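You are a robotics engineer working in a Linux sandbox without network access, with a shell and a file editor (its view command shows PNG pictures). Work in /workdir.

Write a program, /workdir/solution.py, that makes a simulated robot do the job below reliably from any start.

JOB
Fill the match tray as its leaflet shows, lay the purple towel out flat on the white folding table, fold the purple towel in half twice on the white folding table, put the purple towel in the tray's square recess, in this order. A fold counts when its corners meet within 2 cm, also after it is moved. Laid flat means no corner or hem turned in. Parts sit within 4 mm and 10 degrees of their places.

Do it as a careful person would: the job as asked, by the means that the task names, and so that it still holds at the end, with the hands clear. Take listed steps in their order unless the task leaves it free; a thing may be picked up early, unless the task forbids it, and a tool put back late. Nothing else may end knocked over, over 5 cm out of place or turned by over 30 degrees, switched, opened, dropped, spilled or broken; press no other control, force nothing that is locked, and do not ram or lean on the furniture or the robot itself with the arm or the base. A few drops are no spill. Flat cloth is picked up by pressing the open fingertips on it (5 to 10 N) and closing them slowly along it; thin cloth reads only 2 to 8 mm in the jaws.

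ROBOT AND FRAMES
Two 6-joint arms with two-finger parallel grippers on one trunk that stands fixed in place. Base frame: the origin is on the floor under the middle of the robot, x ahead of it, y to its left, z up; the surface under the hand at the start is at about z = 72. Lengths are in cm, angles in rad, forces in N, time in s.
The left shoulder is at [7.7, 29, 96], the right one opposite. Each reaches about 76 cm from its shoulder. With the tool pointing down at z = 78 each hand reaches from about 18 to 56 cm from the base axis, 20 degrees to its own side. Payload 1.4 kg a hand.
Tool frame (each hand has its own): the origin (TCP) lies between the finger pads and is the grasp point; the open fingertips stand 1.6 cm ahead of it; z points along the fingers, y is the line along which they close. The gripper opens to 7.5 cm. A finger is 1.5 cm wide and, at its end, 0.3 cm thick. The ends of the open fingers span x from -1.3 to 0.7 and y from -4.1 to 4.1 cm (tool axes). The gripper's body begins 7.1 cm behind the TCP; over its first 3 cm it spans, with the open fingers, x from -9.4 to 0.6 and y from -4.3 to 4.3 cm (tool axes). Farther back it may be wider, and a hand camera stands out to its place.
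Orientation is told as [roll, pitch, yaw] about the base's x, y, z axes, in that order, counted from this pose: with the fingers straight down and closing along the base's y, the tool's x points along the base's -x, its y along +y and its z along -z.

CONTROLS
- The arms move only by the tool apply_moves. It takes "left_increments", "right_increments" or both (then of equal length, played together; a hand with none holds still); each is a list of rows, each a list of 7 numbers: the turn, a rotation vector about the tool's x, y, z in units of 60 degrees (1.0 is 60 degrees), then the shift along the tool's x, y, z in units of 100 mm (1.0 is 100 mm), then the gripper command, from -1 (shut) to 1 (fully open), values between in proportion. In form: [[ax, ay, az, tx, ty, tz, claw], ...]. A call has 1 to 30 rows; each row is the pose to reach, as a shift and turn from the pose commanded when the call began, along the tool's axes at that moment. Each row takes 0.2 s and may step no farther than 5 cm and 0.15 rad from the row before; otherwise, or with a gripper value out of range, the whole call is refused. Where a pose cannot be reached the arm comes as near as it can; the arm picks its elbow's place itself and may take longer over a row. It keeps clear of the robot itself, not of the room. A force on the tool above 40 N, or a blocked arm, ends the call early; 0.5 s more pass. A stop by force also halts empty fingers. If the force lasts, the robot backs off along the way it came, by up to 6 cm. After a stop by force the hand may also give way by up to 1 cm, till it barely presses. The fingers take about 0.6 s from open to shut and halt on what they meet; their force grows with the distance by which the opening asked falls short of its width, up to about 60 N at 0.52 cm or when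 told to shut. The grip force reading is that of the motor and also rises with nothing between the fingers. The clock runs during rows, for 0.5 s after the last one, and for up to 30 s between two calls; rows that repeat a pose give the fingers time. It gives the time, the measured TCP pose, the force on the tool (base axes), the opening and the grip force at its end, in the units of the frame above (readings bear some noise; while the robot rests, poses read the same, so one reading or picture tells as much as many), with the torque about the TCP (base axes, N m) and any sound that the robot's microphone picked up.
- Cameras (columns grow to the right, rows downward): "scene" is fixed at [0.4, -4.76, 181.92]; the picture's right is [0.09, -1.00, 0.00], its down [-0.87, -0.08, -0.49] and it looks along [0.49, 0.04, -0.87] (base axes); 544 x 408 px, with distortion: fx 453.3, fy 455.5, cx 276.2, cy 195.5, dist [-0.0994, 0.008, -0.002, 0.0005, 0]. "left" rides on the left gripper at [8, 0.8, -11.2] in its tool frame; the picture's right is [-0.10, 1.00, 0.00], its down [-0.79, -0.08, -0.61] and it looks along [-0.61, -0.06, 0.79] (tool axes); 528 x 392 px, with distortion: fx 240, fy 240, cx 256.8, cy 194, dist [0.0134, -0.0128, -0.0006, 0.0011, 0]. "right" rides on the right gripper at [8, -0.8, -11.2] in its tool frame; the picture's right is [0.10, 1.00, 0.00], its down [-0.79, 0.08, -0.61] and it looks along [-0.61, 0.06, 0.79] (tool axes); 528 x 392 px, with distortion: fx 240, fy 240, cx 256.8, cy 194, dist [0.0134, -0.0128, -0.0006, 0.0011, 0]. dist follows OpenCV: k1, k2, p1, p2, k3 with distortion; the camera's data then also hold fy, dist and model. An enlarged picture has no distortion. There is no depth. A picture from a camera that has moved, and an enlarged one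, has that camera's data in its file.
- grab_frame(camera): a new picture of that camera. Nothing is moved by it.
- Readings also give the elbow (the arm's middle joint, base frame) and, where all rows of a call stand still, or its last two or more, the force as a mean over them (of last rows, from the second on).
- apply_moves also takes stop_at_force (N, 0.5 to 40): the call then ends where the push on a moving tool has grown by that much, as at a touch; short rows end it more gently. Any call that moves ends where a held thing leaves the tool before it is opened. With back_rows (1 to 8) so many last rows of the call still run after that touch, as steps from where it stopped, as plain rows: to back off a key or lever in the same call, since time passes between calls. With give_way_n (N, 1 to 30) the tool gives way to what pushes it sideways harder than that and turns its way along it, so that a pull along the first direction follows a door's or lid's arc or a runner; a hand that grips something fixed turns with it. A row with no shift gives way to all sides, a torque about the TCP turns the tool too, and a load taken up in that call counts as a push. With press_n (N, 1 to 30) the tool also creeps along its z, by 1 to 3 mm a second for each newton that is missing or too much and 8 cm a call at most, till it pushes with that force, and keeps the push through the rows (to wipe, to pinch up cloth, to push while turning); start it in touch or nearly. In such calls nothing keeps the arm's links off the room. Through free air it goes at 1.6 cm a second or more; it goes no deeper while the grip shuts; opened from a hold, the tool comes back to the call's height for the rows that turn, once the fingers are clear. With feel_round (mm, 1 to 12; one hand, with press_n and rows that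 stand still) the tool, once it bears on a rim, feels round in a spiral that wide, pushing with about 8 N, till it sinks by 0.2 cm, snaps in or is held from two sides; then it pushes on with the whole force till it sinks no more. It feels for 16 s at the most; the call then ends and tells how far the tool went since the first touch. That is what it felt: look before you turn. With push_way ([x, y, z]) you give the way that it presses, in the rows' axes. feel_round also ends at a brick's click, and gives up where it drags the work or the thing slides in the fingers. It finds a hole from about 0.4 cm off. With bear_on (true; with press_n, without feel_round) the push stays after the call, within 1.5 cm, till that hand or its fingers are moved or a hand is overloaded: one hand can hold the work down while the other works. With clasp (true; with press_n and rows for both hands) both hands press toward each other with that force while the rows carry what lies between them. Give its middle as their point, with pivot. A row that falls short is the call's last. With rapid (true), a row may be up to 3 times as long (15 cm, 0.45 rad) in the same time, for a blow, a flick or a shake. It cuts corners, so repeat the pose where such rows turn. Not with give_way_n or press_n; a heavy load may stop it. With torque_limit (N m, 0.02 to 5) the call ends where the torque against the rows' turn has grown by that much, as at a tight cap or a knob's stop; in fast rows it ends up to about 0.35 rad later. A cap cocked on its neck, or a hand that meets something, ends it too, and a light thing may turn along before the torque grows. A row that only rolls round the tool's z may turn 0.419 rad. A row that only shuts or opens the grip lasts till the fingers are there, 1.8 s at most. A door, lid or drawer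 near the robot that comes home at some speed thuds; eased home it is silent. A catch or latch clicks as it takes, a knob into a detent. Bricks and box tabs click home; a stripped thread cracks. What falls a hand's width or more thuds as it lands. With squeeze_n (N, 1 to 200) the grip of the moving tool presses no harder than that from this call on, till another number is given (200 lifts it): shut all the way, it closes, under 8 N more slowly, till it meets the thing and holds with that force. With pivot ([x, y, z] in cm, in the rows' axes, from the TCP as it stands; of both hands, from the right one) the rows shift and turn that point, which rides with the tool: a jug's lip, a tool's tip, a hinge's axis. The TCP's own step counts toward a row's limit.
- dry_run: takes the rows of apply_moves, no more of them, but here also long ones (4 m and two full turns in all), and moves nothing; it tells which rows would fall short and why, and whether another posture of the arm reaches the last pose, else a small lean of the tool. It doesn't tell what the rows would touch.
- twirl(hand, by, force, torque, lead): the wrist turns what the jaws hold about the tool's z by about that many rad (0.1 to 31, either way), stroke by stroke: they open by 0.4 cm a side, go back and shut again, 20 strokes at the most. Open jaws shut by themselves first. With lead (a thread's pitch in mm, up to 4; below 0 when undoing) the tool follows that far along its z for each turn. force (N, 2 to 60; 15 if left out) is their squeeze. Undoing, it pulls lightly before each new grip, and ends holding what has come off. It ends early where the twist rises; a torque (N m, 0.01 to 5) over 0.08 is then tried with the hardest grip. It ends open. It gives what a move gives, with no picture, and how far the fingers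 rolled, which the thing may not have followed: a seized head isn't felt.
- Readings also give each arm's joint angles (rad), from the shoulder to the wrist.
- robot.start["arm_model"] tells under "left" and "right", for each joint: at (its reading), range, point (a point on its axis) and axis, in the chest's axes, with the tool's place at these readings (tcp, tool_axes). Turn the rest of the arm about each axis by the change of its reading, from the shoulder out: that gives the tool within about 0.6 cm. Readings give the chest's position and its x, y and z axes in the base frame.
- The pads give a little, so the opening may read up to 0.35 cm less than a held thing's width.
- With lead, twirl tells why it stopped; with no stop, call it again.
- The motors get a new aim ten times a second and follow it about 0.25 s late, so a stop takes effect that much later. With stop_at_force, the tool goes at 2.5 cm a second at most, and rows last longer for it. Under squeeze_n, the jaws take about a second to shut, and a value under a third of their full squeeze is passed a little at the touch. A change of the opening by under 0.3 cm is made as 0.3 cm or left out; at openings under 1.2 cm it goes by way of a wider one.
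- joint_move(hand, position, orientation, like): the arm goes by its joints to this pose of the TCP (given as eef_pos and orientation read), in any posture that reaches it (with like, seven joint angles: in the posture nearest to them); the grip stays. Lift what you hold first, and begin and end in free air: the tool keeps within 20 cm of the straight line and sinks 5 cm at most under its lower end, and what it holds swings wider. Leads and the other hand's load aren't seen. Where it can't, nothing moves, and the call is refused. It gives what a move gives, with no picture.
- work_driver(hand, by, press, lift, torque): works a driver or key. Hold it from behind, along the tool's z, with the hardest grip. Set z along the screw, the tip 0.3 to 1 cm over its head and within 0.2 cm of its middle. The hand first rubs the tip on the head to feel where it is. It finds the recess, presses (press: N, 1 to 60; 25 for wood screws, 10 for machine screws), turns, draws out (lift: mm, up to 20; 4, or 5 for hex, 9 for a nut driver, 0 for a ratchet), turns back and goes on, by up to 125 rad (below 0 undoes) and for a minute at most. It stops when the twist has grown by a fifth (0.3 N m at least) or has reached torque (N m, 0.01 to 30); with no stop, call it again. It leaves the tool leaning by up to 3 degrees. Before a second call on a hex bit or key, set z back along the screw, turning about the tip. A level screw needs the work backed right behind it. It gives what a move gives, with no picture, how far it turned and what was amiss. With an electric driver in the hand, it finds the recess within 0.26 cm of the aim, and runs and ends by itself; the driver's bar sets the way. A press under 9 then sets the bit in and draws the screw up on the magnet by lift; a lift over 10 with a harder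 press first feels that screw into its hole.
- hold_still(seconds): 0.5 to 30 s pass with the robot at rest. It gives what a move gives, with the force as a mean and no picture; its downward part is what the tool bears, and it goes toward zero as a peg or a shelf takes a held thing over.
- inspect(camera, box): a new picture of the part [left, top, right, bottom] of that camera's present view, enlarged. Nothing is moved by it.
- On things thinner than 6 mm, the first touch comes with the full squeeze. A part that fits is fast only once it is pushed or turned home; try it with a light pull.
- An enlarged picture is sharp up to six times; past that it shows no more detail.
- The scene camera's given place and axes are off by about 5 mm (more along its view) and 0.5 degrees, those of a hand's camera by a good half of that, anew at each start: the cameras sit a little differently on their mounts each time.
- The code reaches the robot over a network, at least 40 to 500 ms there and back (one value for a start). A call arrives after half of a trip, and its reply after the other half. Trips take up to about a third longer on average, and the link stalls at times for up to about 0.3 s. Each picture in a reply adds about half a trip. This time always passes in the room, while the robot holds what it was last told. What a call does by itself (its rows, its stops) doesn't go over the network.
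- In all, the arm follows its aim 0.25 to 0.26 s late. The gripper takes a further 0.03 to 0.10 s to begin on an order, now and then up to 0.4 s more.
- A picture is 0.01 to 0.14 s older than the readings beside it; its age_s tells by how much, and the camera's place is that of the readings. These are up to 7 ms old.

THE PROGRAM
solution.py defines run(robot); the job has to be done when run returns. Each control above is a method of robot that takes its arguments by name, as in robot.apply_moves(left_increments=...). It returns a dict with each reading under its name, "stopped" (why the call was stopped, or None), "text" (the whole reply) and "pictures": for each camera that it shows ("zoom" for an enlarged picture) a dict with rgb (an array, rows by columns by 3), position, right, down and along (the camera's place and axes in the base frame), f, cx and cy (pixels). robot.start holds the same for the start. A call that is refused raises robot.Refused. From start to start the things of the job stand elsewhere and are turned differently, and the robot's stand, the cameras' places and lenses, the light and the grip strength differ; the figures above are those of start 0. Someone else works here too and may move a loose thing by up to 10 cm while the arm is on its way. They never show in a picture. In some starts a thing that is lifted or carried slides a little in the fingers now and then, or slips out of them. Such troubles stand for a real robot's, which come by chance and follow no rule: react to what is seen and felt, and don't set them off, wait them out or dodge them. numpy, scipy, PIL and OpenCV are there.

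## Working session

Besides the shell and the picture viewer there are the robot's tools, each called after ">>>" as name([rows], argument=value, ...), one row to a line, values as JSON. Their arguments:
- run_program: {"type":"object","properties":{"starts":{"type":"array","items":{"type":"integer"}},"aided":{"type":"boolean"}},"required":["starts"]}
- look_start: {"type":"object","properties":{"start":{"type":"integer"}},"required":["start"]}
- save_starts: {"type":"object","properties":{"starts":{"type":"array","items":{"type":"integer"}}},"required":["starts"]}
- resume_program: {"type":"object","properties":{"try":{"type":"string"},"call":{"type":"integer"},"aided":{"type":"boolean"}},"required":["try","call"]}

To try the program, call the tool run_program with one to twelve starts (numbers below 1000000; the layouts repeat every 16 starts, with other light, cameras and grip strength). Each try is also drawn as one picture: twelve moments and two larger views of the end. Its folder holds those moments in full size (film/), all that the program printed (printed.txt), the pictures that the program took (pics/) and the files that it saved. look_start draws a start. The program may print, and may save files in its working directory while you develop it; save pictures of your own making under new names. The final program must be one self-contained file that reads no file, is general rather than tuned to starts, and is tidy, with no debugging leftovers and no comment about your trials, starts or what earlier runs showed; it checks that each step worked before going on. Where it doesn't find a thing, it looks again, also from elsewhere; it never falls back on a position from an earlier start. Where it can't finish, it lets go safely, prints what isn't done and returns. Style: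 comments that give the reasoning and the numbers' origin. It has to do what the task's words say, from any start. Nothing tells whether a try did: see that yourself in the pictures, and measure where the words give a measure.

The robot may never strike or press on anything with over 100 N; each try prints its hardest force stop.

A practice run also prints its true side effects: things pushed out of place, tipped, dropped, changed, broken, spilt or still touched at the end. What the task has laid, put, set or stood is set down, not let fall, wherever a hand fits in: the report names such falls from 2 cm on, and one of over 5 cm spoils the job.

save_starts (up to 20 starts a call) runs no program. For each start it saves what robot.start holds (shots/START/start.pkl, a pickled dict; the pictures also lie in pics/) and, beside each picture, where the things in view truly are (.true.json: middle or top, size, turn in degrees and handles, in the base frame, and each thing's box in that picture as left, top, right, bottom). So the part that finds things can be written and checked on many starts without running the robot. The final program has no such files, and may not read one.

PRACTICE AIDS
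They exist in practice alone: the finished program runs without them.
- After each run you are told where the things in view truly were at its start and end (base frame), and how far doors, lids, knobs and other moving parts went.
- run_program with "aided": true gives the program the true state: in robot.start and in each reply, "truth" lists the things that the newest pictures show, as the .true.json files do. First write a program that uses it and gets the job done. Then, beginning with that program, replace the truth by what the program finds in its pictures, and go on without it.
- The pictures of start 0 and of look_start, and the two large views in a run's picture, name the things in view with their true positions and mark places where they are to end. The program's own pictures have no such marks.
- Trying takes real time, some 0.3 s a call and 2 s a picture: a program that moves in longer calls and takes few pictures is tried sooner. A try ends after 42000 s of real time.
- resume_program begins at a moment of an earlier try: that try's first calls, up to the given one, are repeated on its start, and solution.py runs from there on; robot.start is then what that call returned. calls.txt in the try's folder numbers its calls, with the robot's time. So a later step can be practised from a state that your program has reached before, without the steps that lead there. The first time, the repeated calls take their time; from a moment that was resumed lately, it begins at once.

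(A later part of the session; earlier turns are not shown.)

```bash
cd /workdir && ls src tmp | head -120 && wc -l src/*.py
```

```text
src:
10_base.py
20_rig.py
30_tray.py
40_parts.py
50_fill.py
60_outline.py
70_cloth.py
80_towel.py
90_main.py
base.py
dev.py
dev2.py

tmp:
a.png
a3.py
a9.py
b.png
c1.py
c1_a.pkl
c1_b.pkl
c2.py
c3.py
c4.py
c4_a.pkl
c4_b.pkl
c5.pkl
c5.py
c6.py
c7.py
cal.pkl
cal2.pkl
col.py
e1.py
e2.py
e3.py
e4.py
e5.py
e6.py
e7.py
e8.py
e9.py
ed.py
f1.py
fd.py
fits.pkl
fo.py
hooks.py
k1.py
k2.py
lib.py
m0.png
m1.png
m2.png
m3.png
mock.py
mont.py
o1
o2
oc.py
old_60_cloth.py
old_70_towel.py
p1.py
p2.py
p3.py
p4.py
p5.py
p6.py
pm.py
q.py
q2.py
rounds.py
s1.py
s2.py
sh.py
sheet.py
side.py
sm.py
sq.py
src_ctx8
sv.py
t1.py
t10.py
t2.py
t3.py
t4.py
t5.py
t6.py
t7.py
t8.py
t9.py
tf.py
tf2.py
tip.py
u1.py
u2.py
u3.py
x0.py
x1.py
   227 src/10_base.py
   326 src/20_rig.py
   360 src/30_tray.py
   192 src/40_parts.py
   497 src/50_fill.py
   126 src/60_outline.py
   250 src/70_cloth.py
   367 src/80_towel.py
    34 src/90_main.py
   111 src/base.py
    46 src/dev.py
    86 src/dev2.py
  2622 total
```

```bash
cd /workdir && cat src/80_towel.py
```

```text
# ------------------------------------------------------------------------------------------ the towel's three steps

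HANG = 25.5     # fingertips this high over the table hold the towel by two corners just clear of it
# In the second fold the inner layer takes the shorter way, and ends pi * LAYER or a little more, 2 cm, past the outer
# one. So the first fold sets its upper layer this far toward the end that stays, which shares that out between both ends.
SHEAR = 0.8
ASIDE = 5.0     # a pinch leaves a crease that would curl a corner for good, so hems are pinched this far from their ends


class Figure:
    """The towel lying as an oblong, with the axes ahead and left that are nearest to the robot's own."""

    def __init__(self, corners):
        self.middle = corners.mean(0)
        edges = np.roll(corners, -1, 0) - corners
        self.ahead = max((unit(k * (edges[i] - edges[i + 2])) for i in (0, 1) for k in (1, -1)), key=lambda way: way[0])
        self.left = np.cross(UP, self.ahead)
        self.corners = {(i, j): corners[(corners @ (i * self.ahead + j * self.left)).argmax()]
                        for i in (1, -1) for j in (1, -1)}
        self.depths = [norm(self.corners[1, j] - self.corners[-1, j]) for j in (1, -1)]
        self.widths = [norm(self.corners[i, 1] - self.corners[i, -1]) for i in (1, -1)]

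    @staticmethod
    def upright(middle, half, yaw):
        return Figure(square_about(middle, half, yaw)[[0, 2, 3, 1]])

    def hem(self, i, j, aside=ASIDE, edges=2):
        """The grasp on the far (i = 1) or near (-1) hem, beside its left (j = 1) or right (-1) corner."""
        return Grasp(self.corners[i, j], [i * self.ahead, j * self.left][:edges], 1, aside)

    def side(self, j, layers):
        """The grasp in the middle of a stack's left or right side."""
        return Grasp(self.corners[-1, j], [j * self.left, -self.ahead], layers, np.mean(self.depths) / 2)

    def shows(self, folds):
        """Whether its size is that of the towel after so many folds. A fold that is 2 cm off adds 1 cm to the half."""
        whole, half = (TOWEL - 1.4, TOWEL + 2.0), (TOWEL / 2 - 1.3, TOWEL / 2 + 1.6)
        return all(low < size < high for sizes, (low, high) in
                   ((self.depths, half if folds else whole), (self.widths, half if folds == 2 else whole)) for size in sizes)


class Towel:
    """The work on the towel. folds tells how far it has got: None, 0 (laid flat), 1 or 2."""

    def __init__(self, table):
        self.table, self.rig = table, table.rig
        self.hands = dict(zip(self.rig.arms.values(), (1, -1)))     # each arm's own side
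        self.middle, self.folds, self.tried = table.tray.point(10, 30, TABLE), None, []
        self.site = self.find_site()

    def find_site(self):
        """The place for the flat towel: on bare table, clear of the shelf, each corner in easy reach of its arm."""
        table, rig = self.table, self.rig
        area = table.tray.point(0, 44, TABLE)
        views = list(itertools.islice(table.views_of(area, 42), 1))
        rig.park(*self.hands, clear=square_about(area, 16))
        chart, room = bare_table(rig.look(), *views, towel_too=True)

        def cost(site):
            points = square_about(at(site, TABLE), TOWEL / 2, site[2], 9)
            reach = max(norm(points[i, :2] - SHOULDER[side][:2]) for i, side in ((80, 'left'), (72, 'right')))
            return (3 * max(0, 2.5 - sample(room, chart.pixels(points)).min()) + 0.3 * max(0, reach - 54)
                    + 2 * max(0, reach - 61) + max(0, 26.5 - points[:, 0].min()) + 3 * abs(site[2])
                    + max(0, table.first_tray.local(points)[:, 0].max() + 5 - LEAFLET))

        x, y, yaw = min(itertools.product(range(36, 48), range(-10, 36), np.arange(-40, 41, 8) * DEG), key=cost)
        return Figure.upright(np.array([x, y, TABLE]), TOWEL / 2, yaw)

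    def see(self):
        """The towel's figure, if it lies as an oblong, and the holds for spreading it.

        The hands' cameras help out where the scene camera shows neither a whole oblong nor a good hold.
        """
        table, rig, holds = self.table, self.rig, []
        rig.park(*self.hands, clear=square_about(self.middle, 16))
        found = towel_middle(rig.look())
        for arm in self.hands:
            found = found or search_with_hand(rig, arm, towel_middle)
        if not found:
            raise Trouble('the towel was not found')
        self.middle = found[0]
        for view in itertools.chain([rig.look(None, square_about(self.middle, 17), 2.0)], table.views_of(self.middle, 42, 20)):
            view.hidden = table.covered(view, table.parts)
            outline = Outline([view], self.middle, 28, 2 ** (self.folds or 0))
            corners = outline.oblong()
            holds += self.holds_for(outline)
            if corners is not None and outline.seen.mean() > 0.93:
                return Figure(corners), holds
            if self.folds is None and outline.seen.all() and outline.area < 580 and max(holds, default=[0])[0] > 0.5:
                break
        return None, holds

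    # ---- laying it flat

    def holds_for(self, outline):
        """Pairs of grasps by which the towel may open out, and single ones, as (promise, a tie-break, grasps).

        Best are two corners with a straight hem between them, then a corner and the other end of what shows of its
        hem. Either leaves the two trailing corners free for the next round. Where the hands would be in each other's
        way, one of them can first tow that corner into reach. What has been tried promises less.
        """
        tips = outline.tips()
        grasps = {i: Grasp(place, sides) for i, (_, place, sides) in tips.items()}
        count, options = len(outline.points), []
        for i, (likeness, corner, _) in tips.items():
            options.append((0.05 * likeness, [grasps[i]]))
            for j in tips:
                between = grasps[j].point - corner
                if i < j and 12 < norm(between) < TOWEL + 1.5:
                    # Neighbouring corners have the cloth to one side of them; a hold across the middle leaves it doubled.
                    aside = min(1.0, abs(cross(unit(between), outline.middle - corner)) / 4)
                    options.append((0.4 * (likeness + 0.1) * (tips[j][0] + 0.1) * aside ** 2, [grasps[i], grasps[j]]))
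            for sense in 1, -1:
                run = outline.hem(i, sense)
                if run < 100:
                    continue
                spot = at(outline.points[(i + sense * min(run - 15, round(10 * (TOWEL - ASIDE)))) % count], TABLE)
                along = unit(spot - corner)
                outward = sense * np.cross(along, UP)
                # A short hem has to leave room for both hands.
                first = Grasp(corner, [outward, -along], 1, np.interp(run, (140, 200), (3.0, ASIDE)))
                options += [(likeness * run / 330, [first, Grasp(spot, [outward])]), (likeness * run / 450, [first])]
                end = min(tips, key=lambda j: abs(sense * (j - i) % count - run))
                if sense == 1 and run > 220 and abs((end - i) % count - run) < 25:
                    options.append((1.5 * math.sqrt((likeness + 0.05) * (tips[end][0] + 0.05)),
                                    [first, Grasp(tips[end][1], [outward, along], 1, ASIDE)]))
        return [(promise * 0.6 ** sum(norm(grasp.spot - old) < 4 for grasp in hold for old in self.tried), id(hold), hold)
                for promise, hold in options]

    def plan_spread(self, hold):
        """How the hands can take the towel by these grasps and lay it on the site, never turning it over; or None.

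        Returns (cost, their first axes, their last axes, the grasps, the grasps at the end, the way of the laying).
        """
        site, options = self.site, []
        for arms in itertools.permutations(self.hands, len(hold)):
            starts = {arm: hold[arms.index(arm)] for arm in self.hands if arm in arms}
            left, right = (list(starts.values())[i].point for i in (0, -1))
            # Cloth on the robot's side of the hands is laid down outward, the hands ending at the far edge.
            i = 1 if cross(left - right, self.middle - right) > 0 else -1
            ends = {arm: site.hem(i, self.hands[arm], start.aside, len(start.sides)) for arm, start in starts.items()}
            way = i * site.ahead
            if len(hold) == 1:
                pull = ends[arms[0]].point - left
                plan = norm(pull) > 10 and transfer(self.table, starts, ends, self.towing, 50, 60)
                extra = 4 * unit(pull) @ hold[0].inward     # a tow back across the heap would only roll it over
            else:
                # The hands stay as far apart as they are. One that holds a plain hem takes all of the shortfall.
                loose = [arm for arm, grasp in starts.items() if len(grasp.sides) == 1] or list(starts)
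                shortfall = np.subtract(*(math.dist(*(grasp.spot for grasp in each.values())) for each in (ends, starts)))
                for arm in loose:
                    ends[arm] = ends[arm].shifted(-shortfall / len(loose) * self.hands[arm] * site.left)
                plan, extra = transfer(self.table, starts, ends, functools.partial(self.raising, way), 50, 90), 0.0
            if plan:
                options.append((plan[0] + extra, *plan[1:], starts, ends, way))
        return min(options, key=lambda option: option[0], default=None)

    @staticmethod
    def towing(starts, ends):
        """The curve that drags the heap over the table by one corner; sideways at first, to get round the ball rest."""
        return lambda t: {arm: (start + (ends[arm][0] - start) * [t ** 1.6, t, t] + min(2.0, 20 * t, 20 - 20 * t) * UP,
                                blend(R, ends[arm][1], t)) for arm, (start, R) in starts.items()}

    @staticmethod
    def raising(way, starts, ends):
        """The curve from the pinches up to where the towel hangs, ready to be laid down along way to the ends."""
        (middle, across), (goal, onward) = (
            (np.mean(points, 0), (points[0] - points[-1]) * [1, 1, 0])
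            for points in ([point for point, _ in stops.values()] for stops in (starts, ends)))
        # The laying is 31 cm long, so that it drags the towel's trailing edge straight; the shelf may cut it short.
        goal = goal - min(31.0, (goal[0] - 20.5) / max(way[0], 0.1)) * way
        turn = wrap(heading(onward) - heading(across))

        def curve(t):
            centre = at(middle + t * t * (goal - middle), middle[2] + (TABLE + HANG - middle[2]) * t * (2 - t))
            return {arm: (centre + sign * (0.5 - 0.02 * t) * rot([0, 0, t * t * turn]) @ across,
                          blend(starts[arm][1], ends[arm][1], t)) for arm, sign in zip(starts, (1, -1))}

        return curve

    def spread(self, holds):
        """One round of laying flat, by the most promising hold that the arms can take."""
        rig = self.rig
        plan = next(filter(None, (self.plan_spread(hold) for *_, hold in sorted(holds, reverse=True))), None)
        if plan is None:
            raise Trouble('no place on the towel could be reached')
        _, first, last, starts, ends, way = plan
        self.tried += 2 * [grasp.spot for grasp in starts.values()]
        pinch(rig, starts, first)
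        stops = {arm: ends[arm].held(R) for arm, R in last.items()}
        route = self.towing if len(starts) == 1 else functools.partial(self.raising, way)
        curve = route({arm: (tip_of(arm), arm.pose[1]) for arm in starts}, stops)
        follow(rig, curve, 4, 0.0, 0.08)
        self.tried = []
        follow(rig, curve, 18, 0.08)
        if len(starts) == 2:
            self.lay(curve(1.0), stops)
            self.tried = [tip_of(arm) for arm in ends]
        self.middle = self.site.middle
        release(rig, {arm: end.shifted(tip_of(arm) - stops[arm][0]) for arm, end in ends.items()}, last)

    def lay(self, aloft, stops):
        """Pulls the hanging towel taut, and lays it down, dragging it after the hands to their stops."""
        top, goal = (np.mean([point for point, _ in each.values()], 0) for each in (aloft, stops))

        def hands(centre, span):
            return {arm: (centre + self.hands[arm] * span / 2 * self.site.left, R) for arm, (_, R) in stops.items()}

        span = asked = math.dist(*map(tip_of, stops))
        # The arms are springs: once the cloth is taut they lag, and 8 mm of that is a pull of 2 to 4 N.
        while asked - span < 0.8 and asked < TOWEL + 2:
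            asked += 1.3
            follow(self.rig, lambda t: hands(top, span + t * (asked - span)), 3)
            span = math.dist(*map(tip_of, stops))
        # The trailing edge first brushes the table, which flips a curled corner back before it can be caught under.
        follow(self.rig, lambda t: hands(at(top + min(1.0, t / 0.9) * (goal - top),
                                            TABLE + np.interp(t, (0, 0.3, 0.86, 1), (HANG, HANG - 5, 1.3, 0.5))), span), 26)

    # ---- folding it

    @staticmethod
    def arch(starts, ends):
        """The curve of a fold. It rises at 55 degrees: any steeper, it would pull the half that stays after it."""
        return lambda t: {arm: (start + t * (ends[arm][0] - start)
                                + 0.45 * norm(ends[arm][0] - start) * math.sin(math.pi * t) * UP, blend(R, ends[arm][1], t))
                          for arm, (start, R) in starts.items()}

    def fold(self, figure):
        """Folds the far half onto the near one with both hands, or then the right half onto the left one with one hand.

        The pinched spot goes to its mirror image. Returns False if the arms can't do that where the towel lies.
        """
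        rig, ahead, left = self.rig, figure.ahead, figure.left
        if self.folds == 0:
            starts, targets = ({arm: figure.hem(i, j) for arm, j in self.hands.items()} for i in (1, -1))
            # Cloth doesn't shear, so the upper layer can only be set aside by turning it about the crease's middle.
            across, aims = ahead, {arm: SHEAR * (j * (1 - 2 * ASIDE / TOWEL) * ahead + (1 - 2 * BITE[1] / TOWEL) * left) for arm, j in self.hands.items()}
        else:
            arm = rig.arms['left']
            starts, targets = {arm: figure.side(-1, 2)}, {arm: figure.side(1, 2)}
            across, aims = left, {arm: -0.3 * left}
        lift = (2 ** self.folds * LAYER + 0.15) * UP
        plan = transfer(self.table, starts, {arm: target.shifted(lift) for arm, target in targets.items()}, self.arch,
                        20, 9, mirrored=True)
        if not plan:
            return False
        _, first, last = plan
        bites = pinch(rig, starts, first)
        held = {arm: (tip_of(arm), arm.pose[1]) for arm in starts}

        def ends():
            result = {}
            for arm, target in targets.items():
                p, R = target.pose(last[arm], target.shut)
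                spot = target.point + bites[arm] - 2 * (bites[arm] @ across) * across + aims[arm]
                result[arm] = target.shifted(at(spot - p - R @ target.finger(last[arm], target.shut), 0.0) + lift)
            return result

        def curve():
            return self.arch(held, {arm: end.held(last[arm]) for arm, end in ends().items()})

        follow(rig, curve(), 4, 0.0, 0.1)
        follow(rig, curve(), 16, 0.1, 0.8)
        targets = {arm: target.found_by(rig, arm) or target for arm, target in targets.items()}
        follow(rig, curve(), 7, 0.8, 0.98)
        trim(rig, {arm: (*end.pose(last[arm], end.shut), 0.0) for arm, end in ends().items()})
        release(rig, ends(), last)
        self.folds += 1
        return True

    # ---- putting it in the tray

    @staticmethod
    def crossing(inward, starts, ends):
        """The curve that lifts the packet, takes it over the balls, and lays it down dragging it straight.

        It hangs 10 cm below the fingertips. Its lower edge touches down 3 cm beyond its place, toward inward.
        """
        (arm, (origin, R0)), (goal, R1) = *starts.items(), *ends.values()
        top = at(goal + 12 * inward, TABLE + 19)

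        def curve(t):
            if t < 0.5:
                return {arm: (at(origin + 4 * t * t * (top - origin), np.interp(t, (0, 0.25), (origin[2], top[2]))),
                              blend(R0, R1, 4 * t * t))}
            return {arm: (at(goal + np.interp(t, (0.62, 0.95), (12, 0)) * inward,
                             np.interp(t, (0.5, 0.62, 0.92, 1), (top[2], goal[2] + 9.5, goal[2] + 0.8, goal[2]))), R1)}

        return curve

    def stow(self, figure):
        """Takes the packet by its last crease, where no layer can slip out or shift, and lays it in the recess."""
        table, rig, arm = self.table, self.rig, self.rig.arms['right']
        pose = table.lookout(arm, table.tray.point(0, 0), 34)
        if pose:
            rig.go(arm, *pose, OPEN)
            table.update_tray(arm)
        tray, start, options = table.tray, figure.side(-1, 4), []
        # The recess leaves 3 cm all round the packet. Some of that is given up to keep the hand off the shelf.
        for shift, about in itertools.product((0.0, 1.0, 2.0), (0, math.pi)):
            turn = rot([0, 0, wrap(tray.yaw - heading(figure.ahead), math.pi / 2) + about])
            end = Grasp(tray.point(RECESS_U + shift, 0, TRAY_FLOOR) + turn @ (start.point - figure.middle),
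                        [turn @ side for side in start.sides], 4, start.aside)
            plan = transfer(table, {arm: start}, {arm: end}, functools.partial(self.crossing, end.inward), 20, 30)
            if plan:
                options.append((plan[0] + 0.3 * shift + about / 3, *plan[1:], end))
        if not options:
            raise Trouble('the recess is out of reach')
        _, first, last, end = min(options, key=lambda option: option[0])
        pinch(rig, {arm: start}, first)
        curve = self.crossing(end.inward, {arm: (tip_of(arm), arm.pose[1])}, {arm: end.held(last[arm])})
        follow(rig, curve, 5, 0.0, 0.05)
        follow(rig, curve, 22, 0.05, 0.5)
        follow(rig, curve, 24, 0.5)
        release(rig, {arm: end}, last)
        self.middle = tray.point(RECESS_U, 0, TRAY_FLOOR)

    def stowed(self):
        """Whether a hand's picture shows the packet inside the recess, no larger than it should be."""
        for view in self.table.views_of(self.middle, 30, 13):
            outline = Outline([self.table.measure_tray(view) or view], self.middle, 16, 4)
            if outline.area > 100 and outline.seen.mean() > 0.9:
                inside = self.table.tray.local(np.c_[outline.points, np.zeros(len(outline.points))])[:, :2] - (RECESS_U, 0)
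                sizes = cv2.minAreaRect(outline.points.astype(np.float32))[1]
                return (abs(inside) < np.add(RECESS_HALF, 0.3)).all() and max(sizes) < TOWEL / 2 + 3
        return False

    def put_down(self):
        """After a mishap: whatever the shut jaws may still hold is laid down across the site, and let go."""
        rig, site = self.rig, self.site
        arms = [arm for arm in self.hands if arm.opening == 0]
        if not arms:
            return
        tips = {arm: tip_of(arm) for arm in arms}
        middle = np.mean(list(tips.values()), 0)
        if middle[2] > TABLE + 7:
            side = math.copysign(1, (middle - site.middle) @ site.ahead)
            for place in at(site.middle + 5 * side * site.ahead, middle[2]), at(site.middle - 8 * side * site.ahead, TABLE + 2):
                rig.move(in_step({arm: (*tip_pose(arm, at(tips[arm] - middle + place, place[2]), arm.pose[1]), 0.0)
                                  for arm in arms}, 2.0), touching=True)
        else:
            rig.move(in_step({arm: (*tip_pose(arm, at(tips[arm], min(tips[arm][2], TABLE + 3)), arm.pose[1]), 0.0)
                              for arm in arms}, 1.0), touching=True)
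        rig.grip({arm: 4.5 for arm in arms})
        rig.move(in_step({arm: (*tip_pose(arm, tip_of(arm) + HOVER * UP, arm.pose[1]), 4.5) for arm in arms}, 1.5))

    def work(self):
        """Looks, and does the next step that the towel's shape allows. A shape that is wrong is laid flat anew."""
        for _ in range(ROUNDS):
            figure, holds = self.see()
            self.folds = next((folds for folds in (self.folds or 0, 0) if figure and figure.shows(folds)), None)
            try:
                if self.folds == 2:
                    self.stow(figure)
                    if self.stowed():
                        return
                elif self.folds is None or not self.fold(figure):
                    self.folds = None
                    self.spread(holds)
            except (Mishap, self.rig.robot.Refused):
                self.put_down()
        raise Trouble('the towel would not ' + ('lie flat' if self.folds is None else 'stay folded'))


ROUNDS = 16
```

```bash
cd /workdir && cat src/70_cloth.py
```

```text
# ----------------------------------------------------------------------------------------------- handling cloth

# By the number of layers: how far inside the rim the inner finger presses, and how much higher than on one layer it
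# stands there. Bent up into the jaws, each layer falls 0.5 to 0.9 cm short of the one above, so a stack needs more bite.
BITE, RISE = {1: 2.7, 2: 3.5, 4: 4.3}, {1: 0.0, 2: 0.45, 4: 1.3}
BESIDE = 0.6        # the outer finger comes down this far outside the rim
SQUASHED = 0.3      # what one layer reads in the shut jaws, and under a pressing fingertip
PRESS = 6.5         # N; the task asks for 5 to 10
HOVER = 6.0         # from this height a hand's camera sees 2.5 cm past the place where the fingers will come down


class Mishap(Exception):
    """The cloth was not caught or has slipped, or an arm was stopped on its way."""


def pad(R):
    """The point, in the tool's axes, where the shut fingertips meet the table."""
    return np.array([0.1 + 0.55 * np.clip(-R[2, 0] / 0.15, -1, 1), 0.0, TIP])


def tip_pose(arm, point, R):
    R = arm.eased(point - R @ pad(R), R)
    return point - R @ pad(R), R


def tip_of(arm):
    p, R, _ = arm.pose
    return p + R @ pad(R)


class Grasp:
    """A place where the jaws straddle the cloth's rim: a corner or a spot on a hem, with the ways that the edges face.

    With aside, the fingers take the first of a corner's edges that far from the corner.
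    """

    def __init__(self, point, sides, layers=1, aside=0.0):
        self.point, self.sides, self.layers, self.aside = point, sides, layers, aside
        self.inward = -unit(sides[0] if aside else sum(sides))
        self.yaw = heading(self.inward) + math.pi / 2       # of a hand that closes straight across the rim
        self.wide, self.shut = BITE[layers] + BESIDE, layers * SQUASHED
        self.rim = point - aside * sides[-1]
        self.spot = self.rim + BITE[layers] * self.inward   # where the inner finger presses

    def shifted(self, step):
        return Grasp(self.point + step, self.sides, self.layers, self.aside)

    def finger(self, R, opening):
        """The inner fingertip, which is the one on the cloth, in the tool's axes."""
        return pad(R) + [0, math.copysign(opening / 2, R[:, 1] @ self.inward), 0]

    def pose(self, R, opening, lift=0.0):
        """The tool's pose with the inner fingertip on the cloth, given the hand's axes with level jaws.

        On a stack the hand rolls, so that the outer fingertip still reaches the table and gets under the last layer.
        """
        way, rise = math.copysign(1, R[:, 1] @ self.inward) * R[:, 1], RISE[self.layers]
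        rolled = rot(math.asin(rise / max(opening, rise + 1.3)) * np.cross(way, UP)) @ R
        # Jaws that are askew to a corner's diagonal still have to cross it inside the cloth.
        shift = 1.7 * (self.inward - (self.inward @ way) * way) if len(self.sides) == 2 and not self.aside else 0.0
        inner = self.rim + shift + BITE[self.layers] * way + (rise + SQUASHED + lift) * UP
        return inner - rolled @ self.finger(R, opening), rolled

    def held(self, R):
        """The shut fingertips' place and the tool's axes."""
        p, rolled = self.pose(R, self.shut)
        return p + rolled @ pad(rolled), rolled

    def stances(self, table, arm, freedom):
        """How an arm can pinch here, within freedom (degrees) of closing straight across: (cost, turn, tilt, axes)."""
        body = gripper_points(arm, self.wide)
        upper = np.tile(body[:, 2] < -4, 3)
        for turn, tilt in itertools.product(range(0, 360, 10), (-15, -7, 2, 10, 18, 25, 31, 36, 41)):
            askew, R = abs(wrap(turn, 180)), attitude(self.yaw + turn * DEG, tilt * DEG)
            if askew > freedom or arm.slack(*self.pose(R, self.wide)) < 0.05:
                continue
            poses = [self.pose(R, self.wide), self.pose(R, self.shut), self.pose(R, self.wide, HOVER)]
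            slack, points = min(arm.slack(*pose) for pose in poses), np.concatenate([p + body @ axes.T for p, axes in poses])
            # All but the fingers stay above the ball rest, which is 1.2 cm high, and the tray.
            room = min(table.clearance(points, None, False), table.clearance(points[upper]) - 0.9)
            if slack > 0.05 and room > 0.6:
                yield askew / 40 + ((tilt - 10) / 26) ** 2 + 2 * max(0, 0.25 - slack) + max(0, 1.2 - room), turn, tilt, R

    def found_by(self, rig, arm):
        """The same grasp, measured again by a hand that is over it; None if that hand doesn't see the rim there."""
        outline = Outline([rig.look(arm, [self.point, self.rim], 5.5)], self.rim, 7.0 + self.aside / 2, self.layers)
        point = outline.locate(self.point, self.sides, self.aside)
        if point is None:
            # A corner that is not square, or half hidden by the heap, still shows as the rim's outermost point.
            offsets = outline.points[outline.seen] - self.rim[:2]
            near = offsets[np.linalg.norm(offsets, axis=1) < 1.5]
            if not len(near):
                return None
            point = self.point + at(near[(near @ self.inward[:2] + 0.5 * np.linalg.norm(near, axis=1)).argmin()], 0)
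        return self.shifted(point - self.point)


def apart(poses, margin=3.0):
    """Whether two arms in these poses, {arm: (place, axes)}, keep clear; the robot's own guard sets in at up to 3 cm."""
    if len(poses) < 2 or math.dist(*(pose[0] for pose in poses.values())) > 45:
        return True
    clouds = []
    for arm, (p, R, *_) in poses.items():
        joints = arm.skeleton(arm.joints(p, R)[0])[0]
        clouds.append(np.r_[np.linspace(joints[1], joints[2], 6), joints[3:4], p + gripper_points(arm, 3.0) @ R.T])
    radii = np.where(np.arange(len(clouds[0])) < 7, 5.0, 0.0)     # the forearm and the wrist are 10 cm thick
    return (cdist(*clouds) - radii - radii[:, None]).min() > margin


def passable(table, curve):
    """Whether the arms can take the fingertips along curve(t) -> {arm: (point, axes)}."""
    for t in np.linspace(1, 0.1, 10):
        poses = {arm: tip_pose(arm, *stop) for arm, stop in curve(t).items()}
        if not apart(poses, 2.5) or any(
                arm.slack(p, R) < -0.01 or table.clearance(p + gripper_points(arm, 0.0) @ R.T, None, False) < 0.6
                for arm, (p, R) in poses.items()):
            return False
    return True


def cheapest(options, count):
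    """The cheapest ways to pick one option, (cost, ...), for each arm, {arm: options}: (cost, {arm: the rest of it})."""
    picks = heapq.nsmallest(count, itertools.product(*options.values()), key=lambda pick: sum(one[0] for one in pick))
    return [(sum(one[0] for one in pick), {arm: one[1:] for arm, one in zip(options, pick)}) for pick in picks]


def transfer(table, starts, ends, route, freedom, leeway, mirrored=False):
    """The best way to pinch the cloth at starts and lay it down at ends, each {arm: Grasp}, or None.

    The hands turn as the cloth does and keep their tilt, within leeway (degrees); in a fold, mirrored, it passes under the other finger.
    route makes the curve between the fingertips' poses at both ends. Returns (cost, first axes, last axes).
    """
    def clear(grasps, choices, count):
        """A few of the cheapest choices in which the arms keep apart, low and lifted."""
        return itertools.islice(((cost, pick) for cost, pick in cheapest(choices, count) if all(
            apart({arm: grasps[arm].pose(pick[arm][0], grasps[arm].shut, lift) for arm in pick}) for lift in (0, HOVER))),
            0, count // 50, 3)

    options = {}
    for arm, start in starts.items():
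        firsts, options[arm] = list(start.stances(table, arm, freedom)), []
        lasts = list(ends[arm].stances(table, arm, freedom + leeway)) if firsts else []
        for cost, turn, tilt, R in firsts:
            twists = [math.hypot(wrap(last[1] - (180 - turn if mirrored else turn), 360), last[2] - tilt) for last in lasts]
            # The hand takes the shorter way round, which must not lead through the stop of its roll joint.
            onward = [(0.6 * last[0] + twist / 30, last[3]) for last, twist in zip(lasts, twists) if twist <= leeway
                      and abs(swivel(arm, ends[arm].point, last[3]) - swivel(arm, start.point, R)) < 170 * DEG]
            if onward:
                options[arm].append((cost + min(one[0] for one in onward), R, onward))
        if not options[arm]:
            return None
    for cost, pick in clear(starts, options, 1800):
        for _, last in clear(ends, {arm: onward for arm, (_, onward) in pick.items()}, 600):
            axes = [{arm: one[0] for arm, one in choice.items()} for choice in (pick, last)]
            held = [{arm: grasps[arm].held(R) for arm, R in each.items()} for grasps, each in zip((starts, ends), axes)]
            if passable(table, route(*held)):
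                return cost, *axes
    return None


def swivel(arm, point, R):
    """The hand's yaw, counted on through the turret and the roll joint without ever wrapping round."""
    radial = heading(point - SHOULDER[arm.side])
    return radial + wrap(hand_yaw(R) - radial)


def blend(R0, R1, t):
    return R0 @ rot(t * rotvec(R0.T @ R1))


def follow(rig, curve, rows, start=0.0, end=1.0):
    """Takes the fingertips that hold the cloth along a curve, or a part of it."""
    stops = [curve(start + t * (end - start)) for t in ease(np.arange(1, rows + 1) / rows)]
    paths = {arm: [(*tip_pose(arm, *stop[arm]), 0.0) for stop in stops] for arm in stops[0]}
    if rig.move(paths, touching=True) or any(arm.gap < SQUASHED / 2 or norm(tip_of(arm) - point) > 3
                                             for arm, (point, _) in stops[-1].items()):
        raise Mishap


def in_step(stops, step):
    """Rows that take several arms to their stops, {arm: (place, axes, opening)}, in the same time."""
    count = max(len(arm.path(stop, step=step, rows=2)) for arm, stop in stops.items())
    return {arm: arm.path(stop, step=step, rows=count) for arm, stop in stops.items()}


def trim(rig, stops):
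    """Takes out the last millimetres by which friction leaves the arms off their stops."""
    for _ in range(2):
        if all(norm(arm.pose[0] - stop[0]) < 0.17 for arm, stop in stops.items()):
            break
        rig.move(in_step(stops, 0.4), touching=True)


def approach(rig, stops):
    """Brings the hands to their stops over the cloth: together, or else one after the other."""
    rig.park(*(arm for arm in rig.arms.values() if len(stops) == 2 or arm not in stops))
    for arm in stops:
        rig.renew(arm)
    paths = {arm: rig.over(arm, *stop) for arm, stop in stops.items()}
    longest = max(map(len, paths.values()))
    for late in None, *stops:
        waits = {arm: longest - len(rows) if late is None else longest * (arm is late) for arm, rows in paths.items()}
        timed = {arm: [arm.pose] * waits[arm] + rows for arm, rows in paths.items()}
        if all(apart({arm: rows[min(i, len(rows) - 1)] for arm, rows in timed.items()}, 2.5) for i in range(2 * longest)):
            if not rig.move(timed):
                return
            break
    raise Mishap


def pinch(rig, grasps, axes):
    """Hovers, looks, presses the open fingertips on the cloth and closes them slowly.

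    The inner finger stays where it is and the outer one sweeps the rim up against it, so the towel isn't dragged.
    Returns for each arm the step from the grasp's point, as its camera saw it, to where the inner finger came down.
    """
    def stops(opening, lift):
        return {arm: (*grasp.pose(axes[arm], max(opening, grasp.shut), lift), opening) for arm, grasp in grasps.items()}

    def pressing(arm, opening, share):
        return (*arm.pushing(*stops(opening, 0.0)[arm][:2], -share * (PRESS + 0.8 * (like.layers - 1)) * UP), opening)

    like = next(iter(grasps.values()))
    approach(rig, stops(like.wide, HOVER))
    grasps = {arm: grasp.found_by(rig, arm) for arm, grasp in grasps.items()}
    if None in grasps.values():
        raise Mishap
    rig.move(in_step(stops(like.wide, 1.3), 1.6), touching=True)
    trim(rig, stops(like.wide, 1.3))
    rig.move(in_step(stops(like.wide, 0.3), 0.4), touching=True)
    bites = {arm: at(arm.pose[0] + arm.pose[1] @ grasp.finger(axes[arm], like.wide) - grasp.point, 0.0)
             for arm, grasp in grasps.items()}
    rig.move({arm: [pressing(arm, like.wide, share) for share in (0, 0.35, 0.7, 1)] for arm in grasps}, touching=True)
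    # The gripper takes steps of 3 mm or more only, and none under 1.2 cm but the last.
    last = max(1.3, like.shut + 0.4)
    openings = [*np.linspace(like.wide, last, int((like.wide - last) / 0.33) + 1)[1:], 0.0, 0.0, 0.0]
    if rig.move({arm: [pressing(arm, opening, 1) for opening in openings] for arm in grasps}, True, squeeze_n=200):
        raise Mishap
    return bites


def release(rig, grasps, axes):
    """The pinch in reverse: one finger stays on the cloth while the other backs away, so that the rim can unroll."""
    like = next(iter(grasps.values()))
    openings = np.arange(max(1.3, like.shut + 0.5), like.wide + 0.9, 0.45)
    rig.move({arm: [(*grasp.pose(axes[arm], opening), opening) for opening in openings] for arm, grasp in grasps.items()},
             touching=True)
    rig.move(in_step({arm: (*grasp.pose(axes[arm], openings[-1], HOVER), openings[-1]) for arm, grasp in grasps.items()}, 1.5))
```

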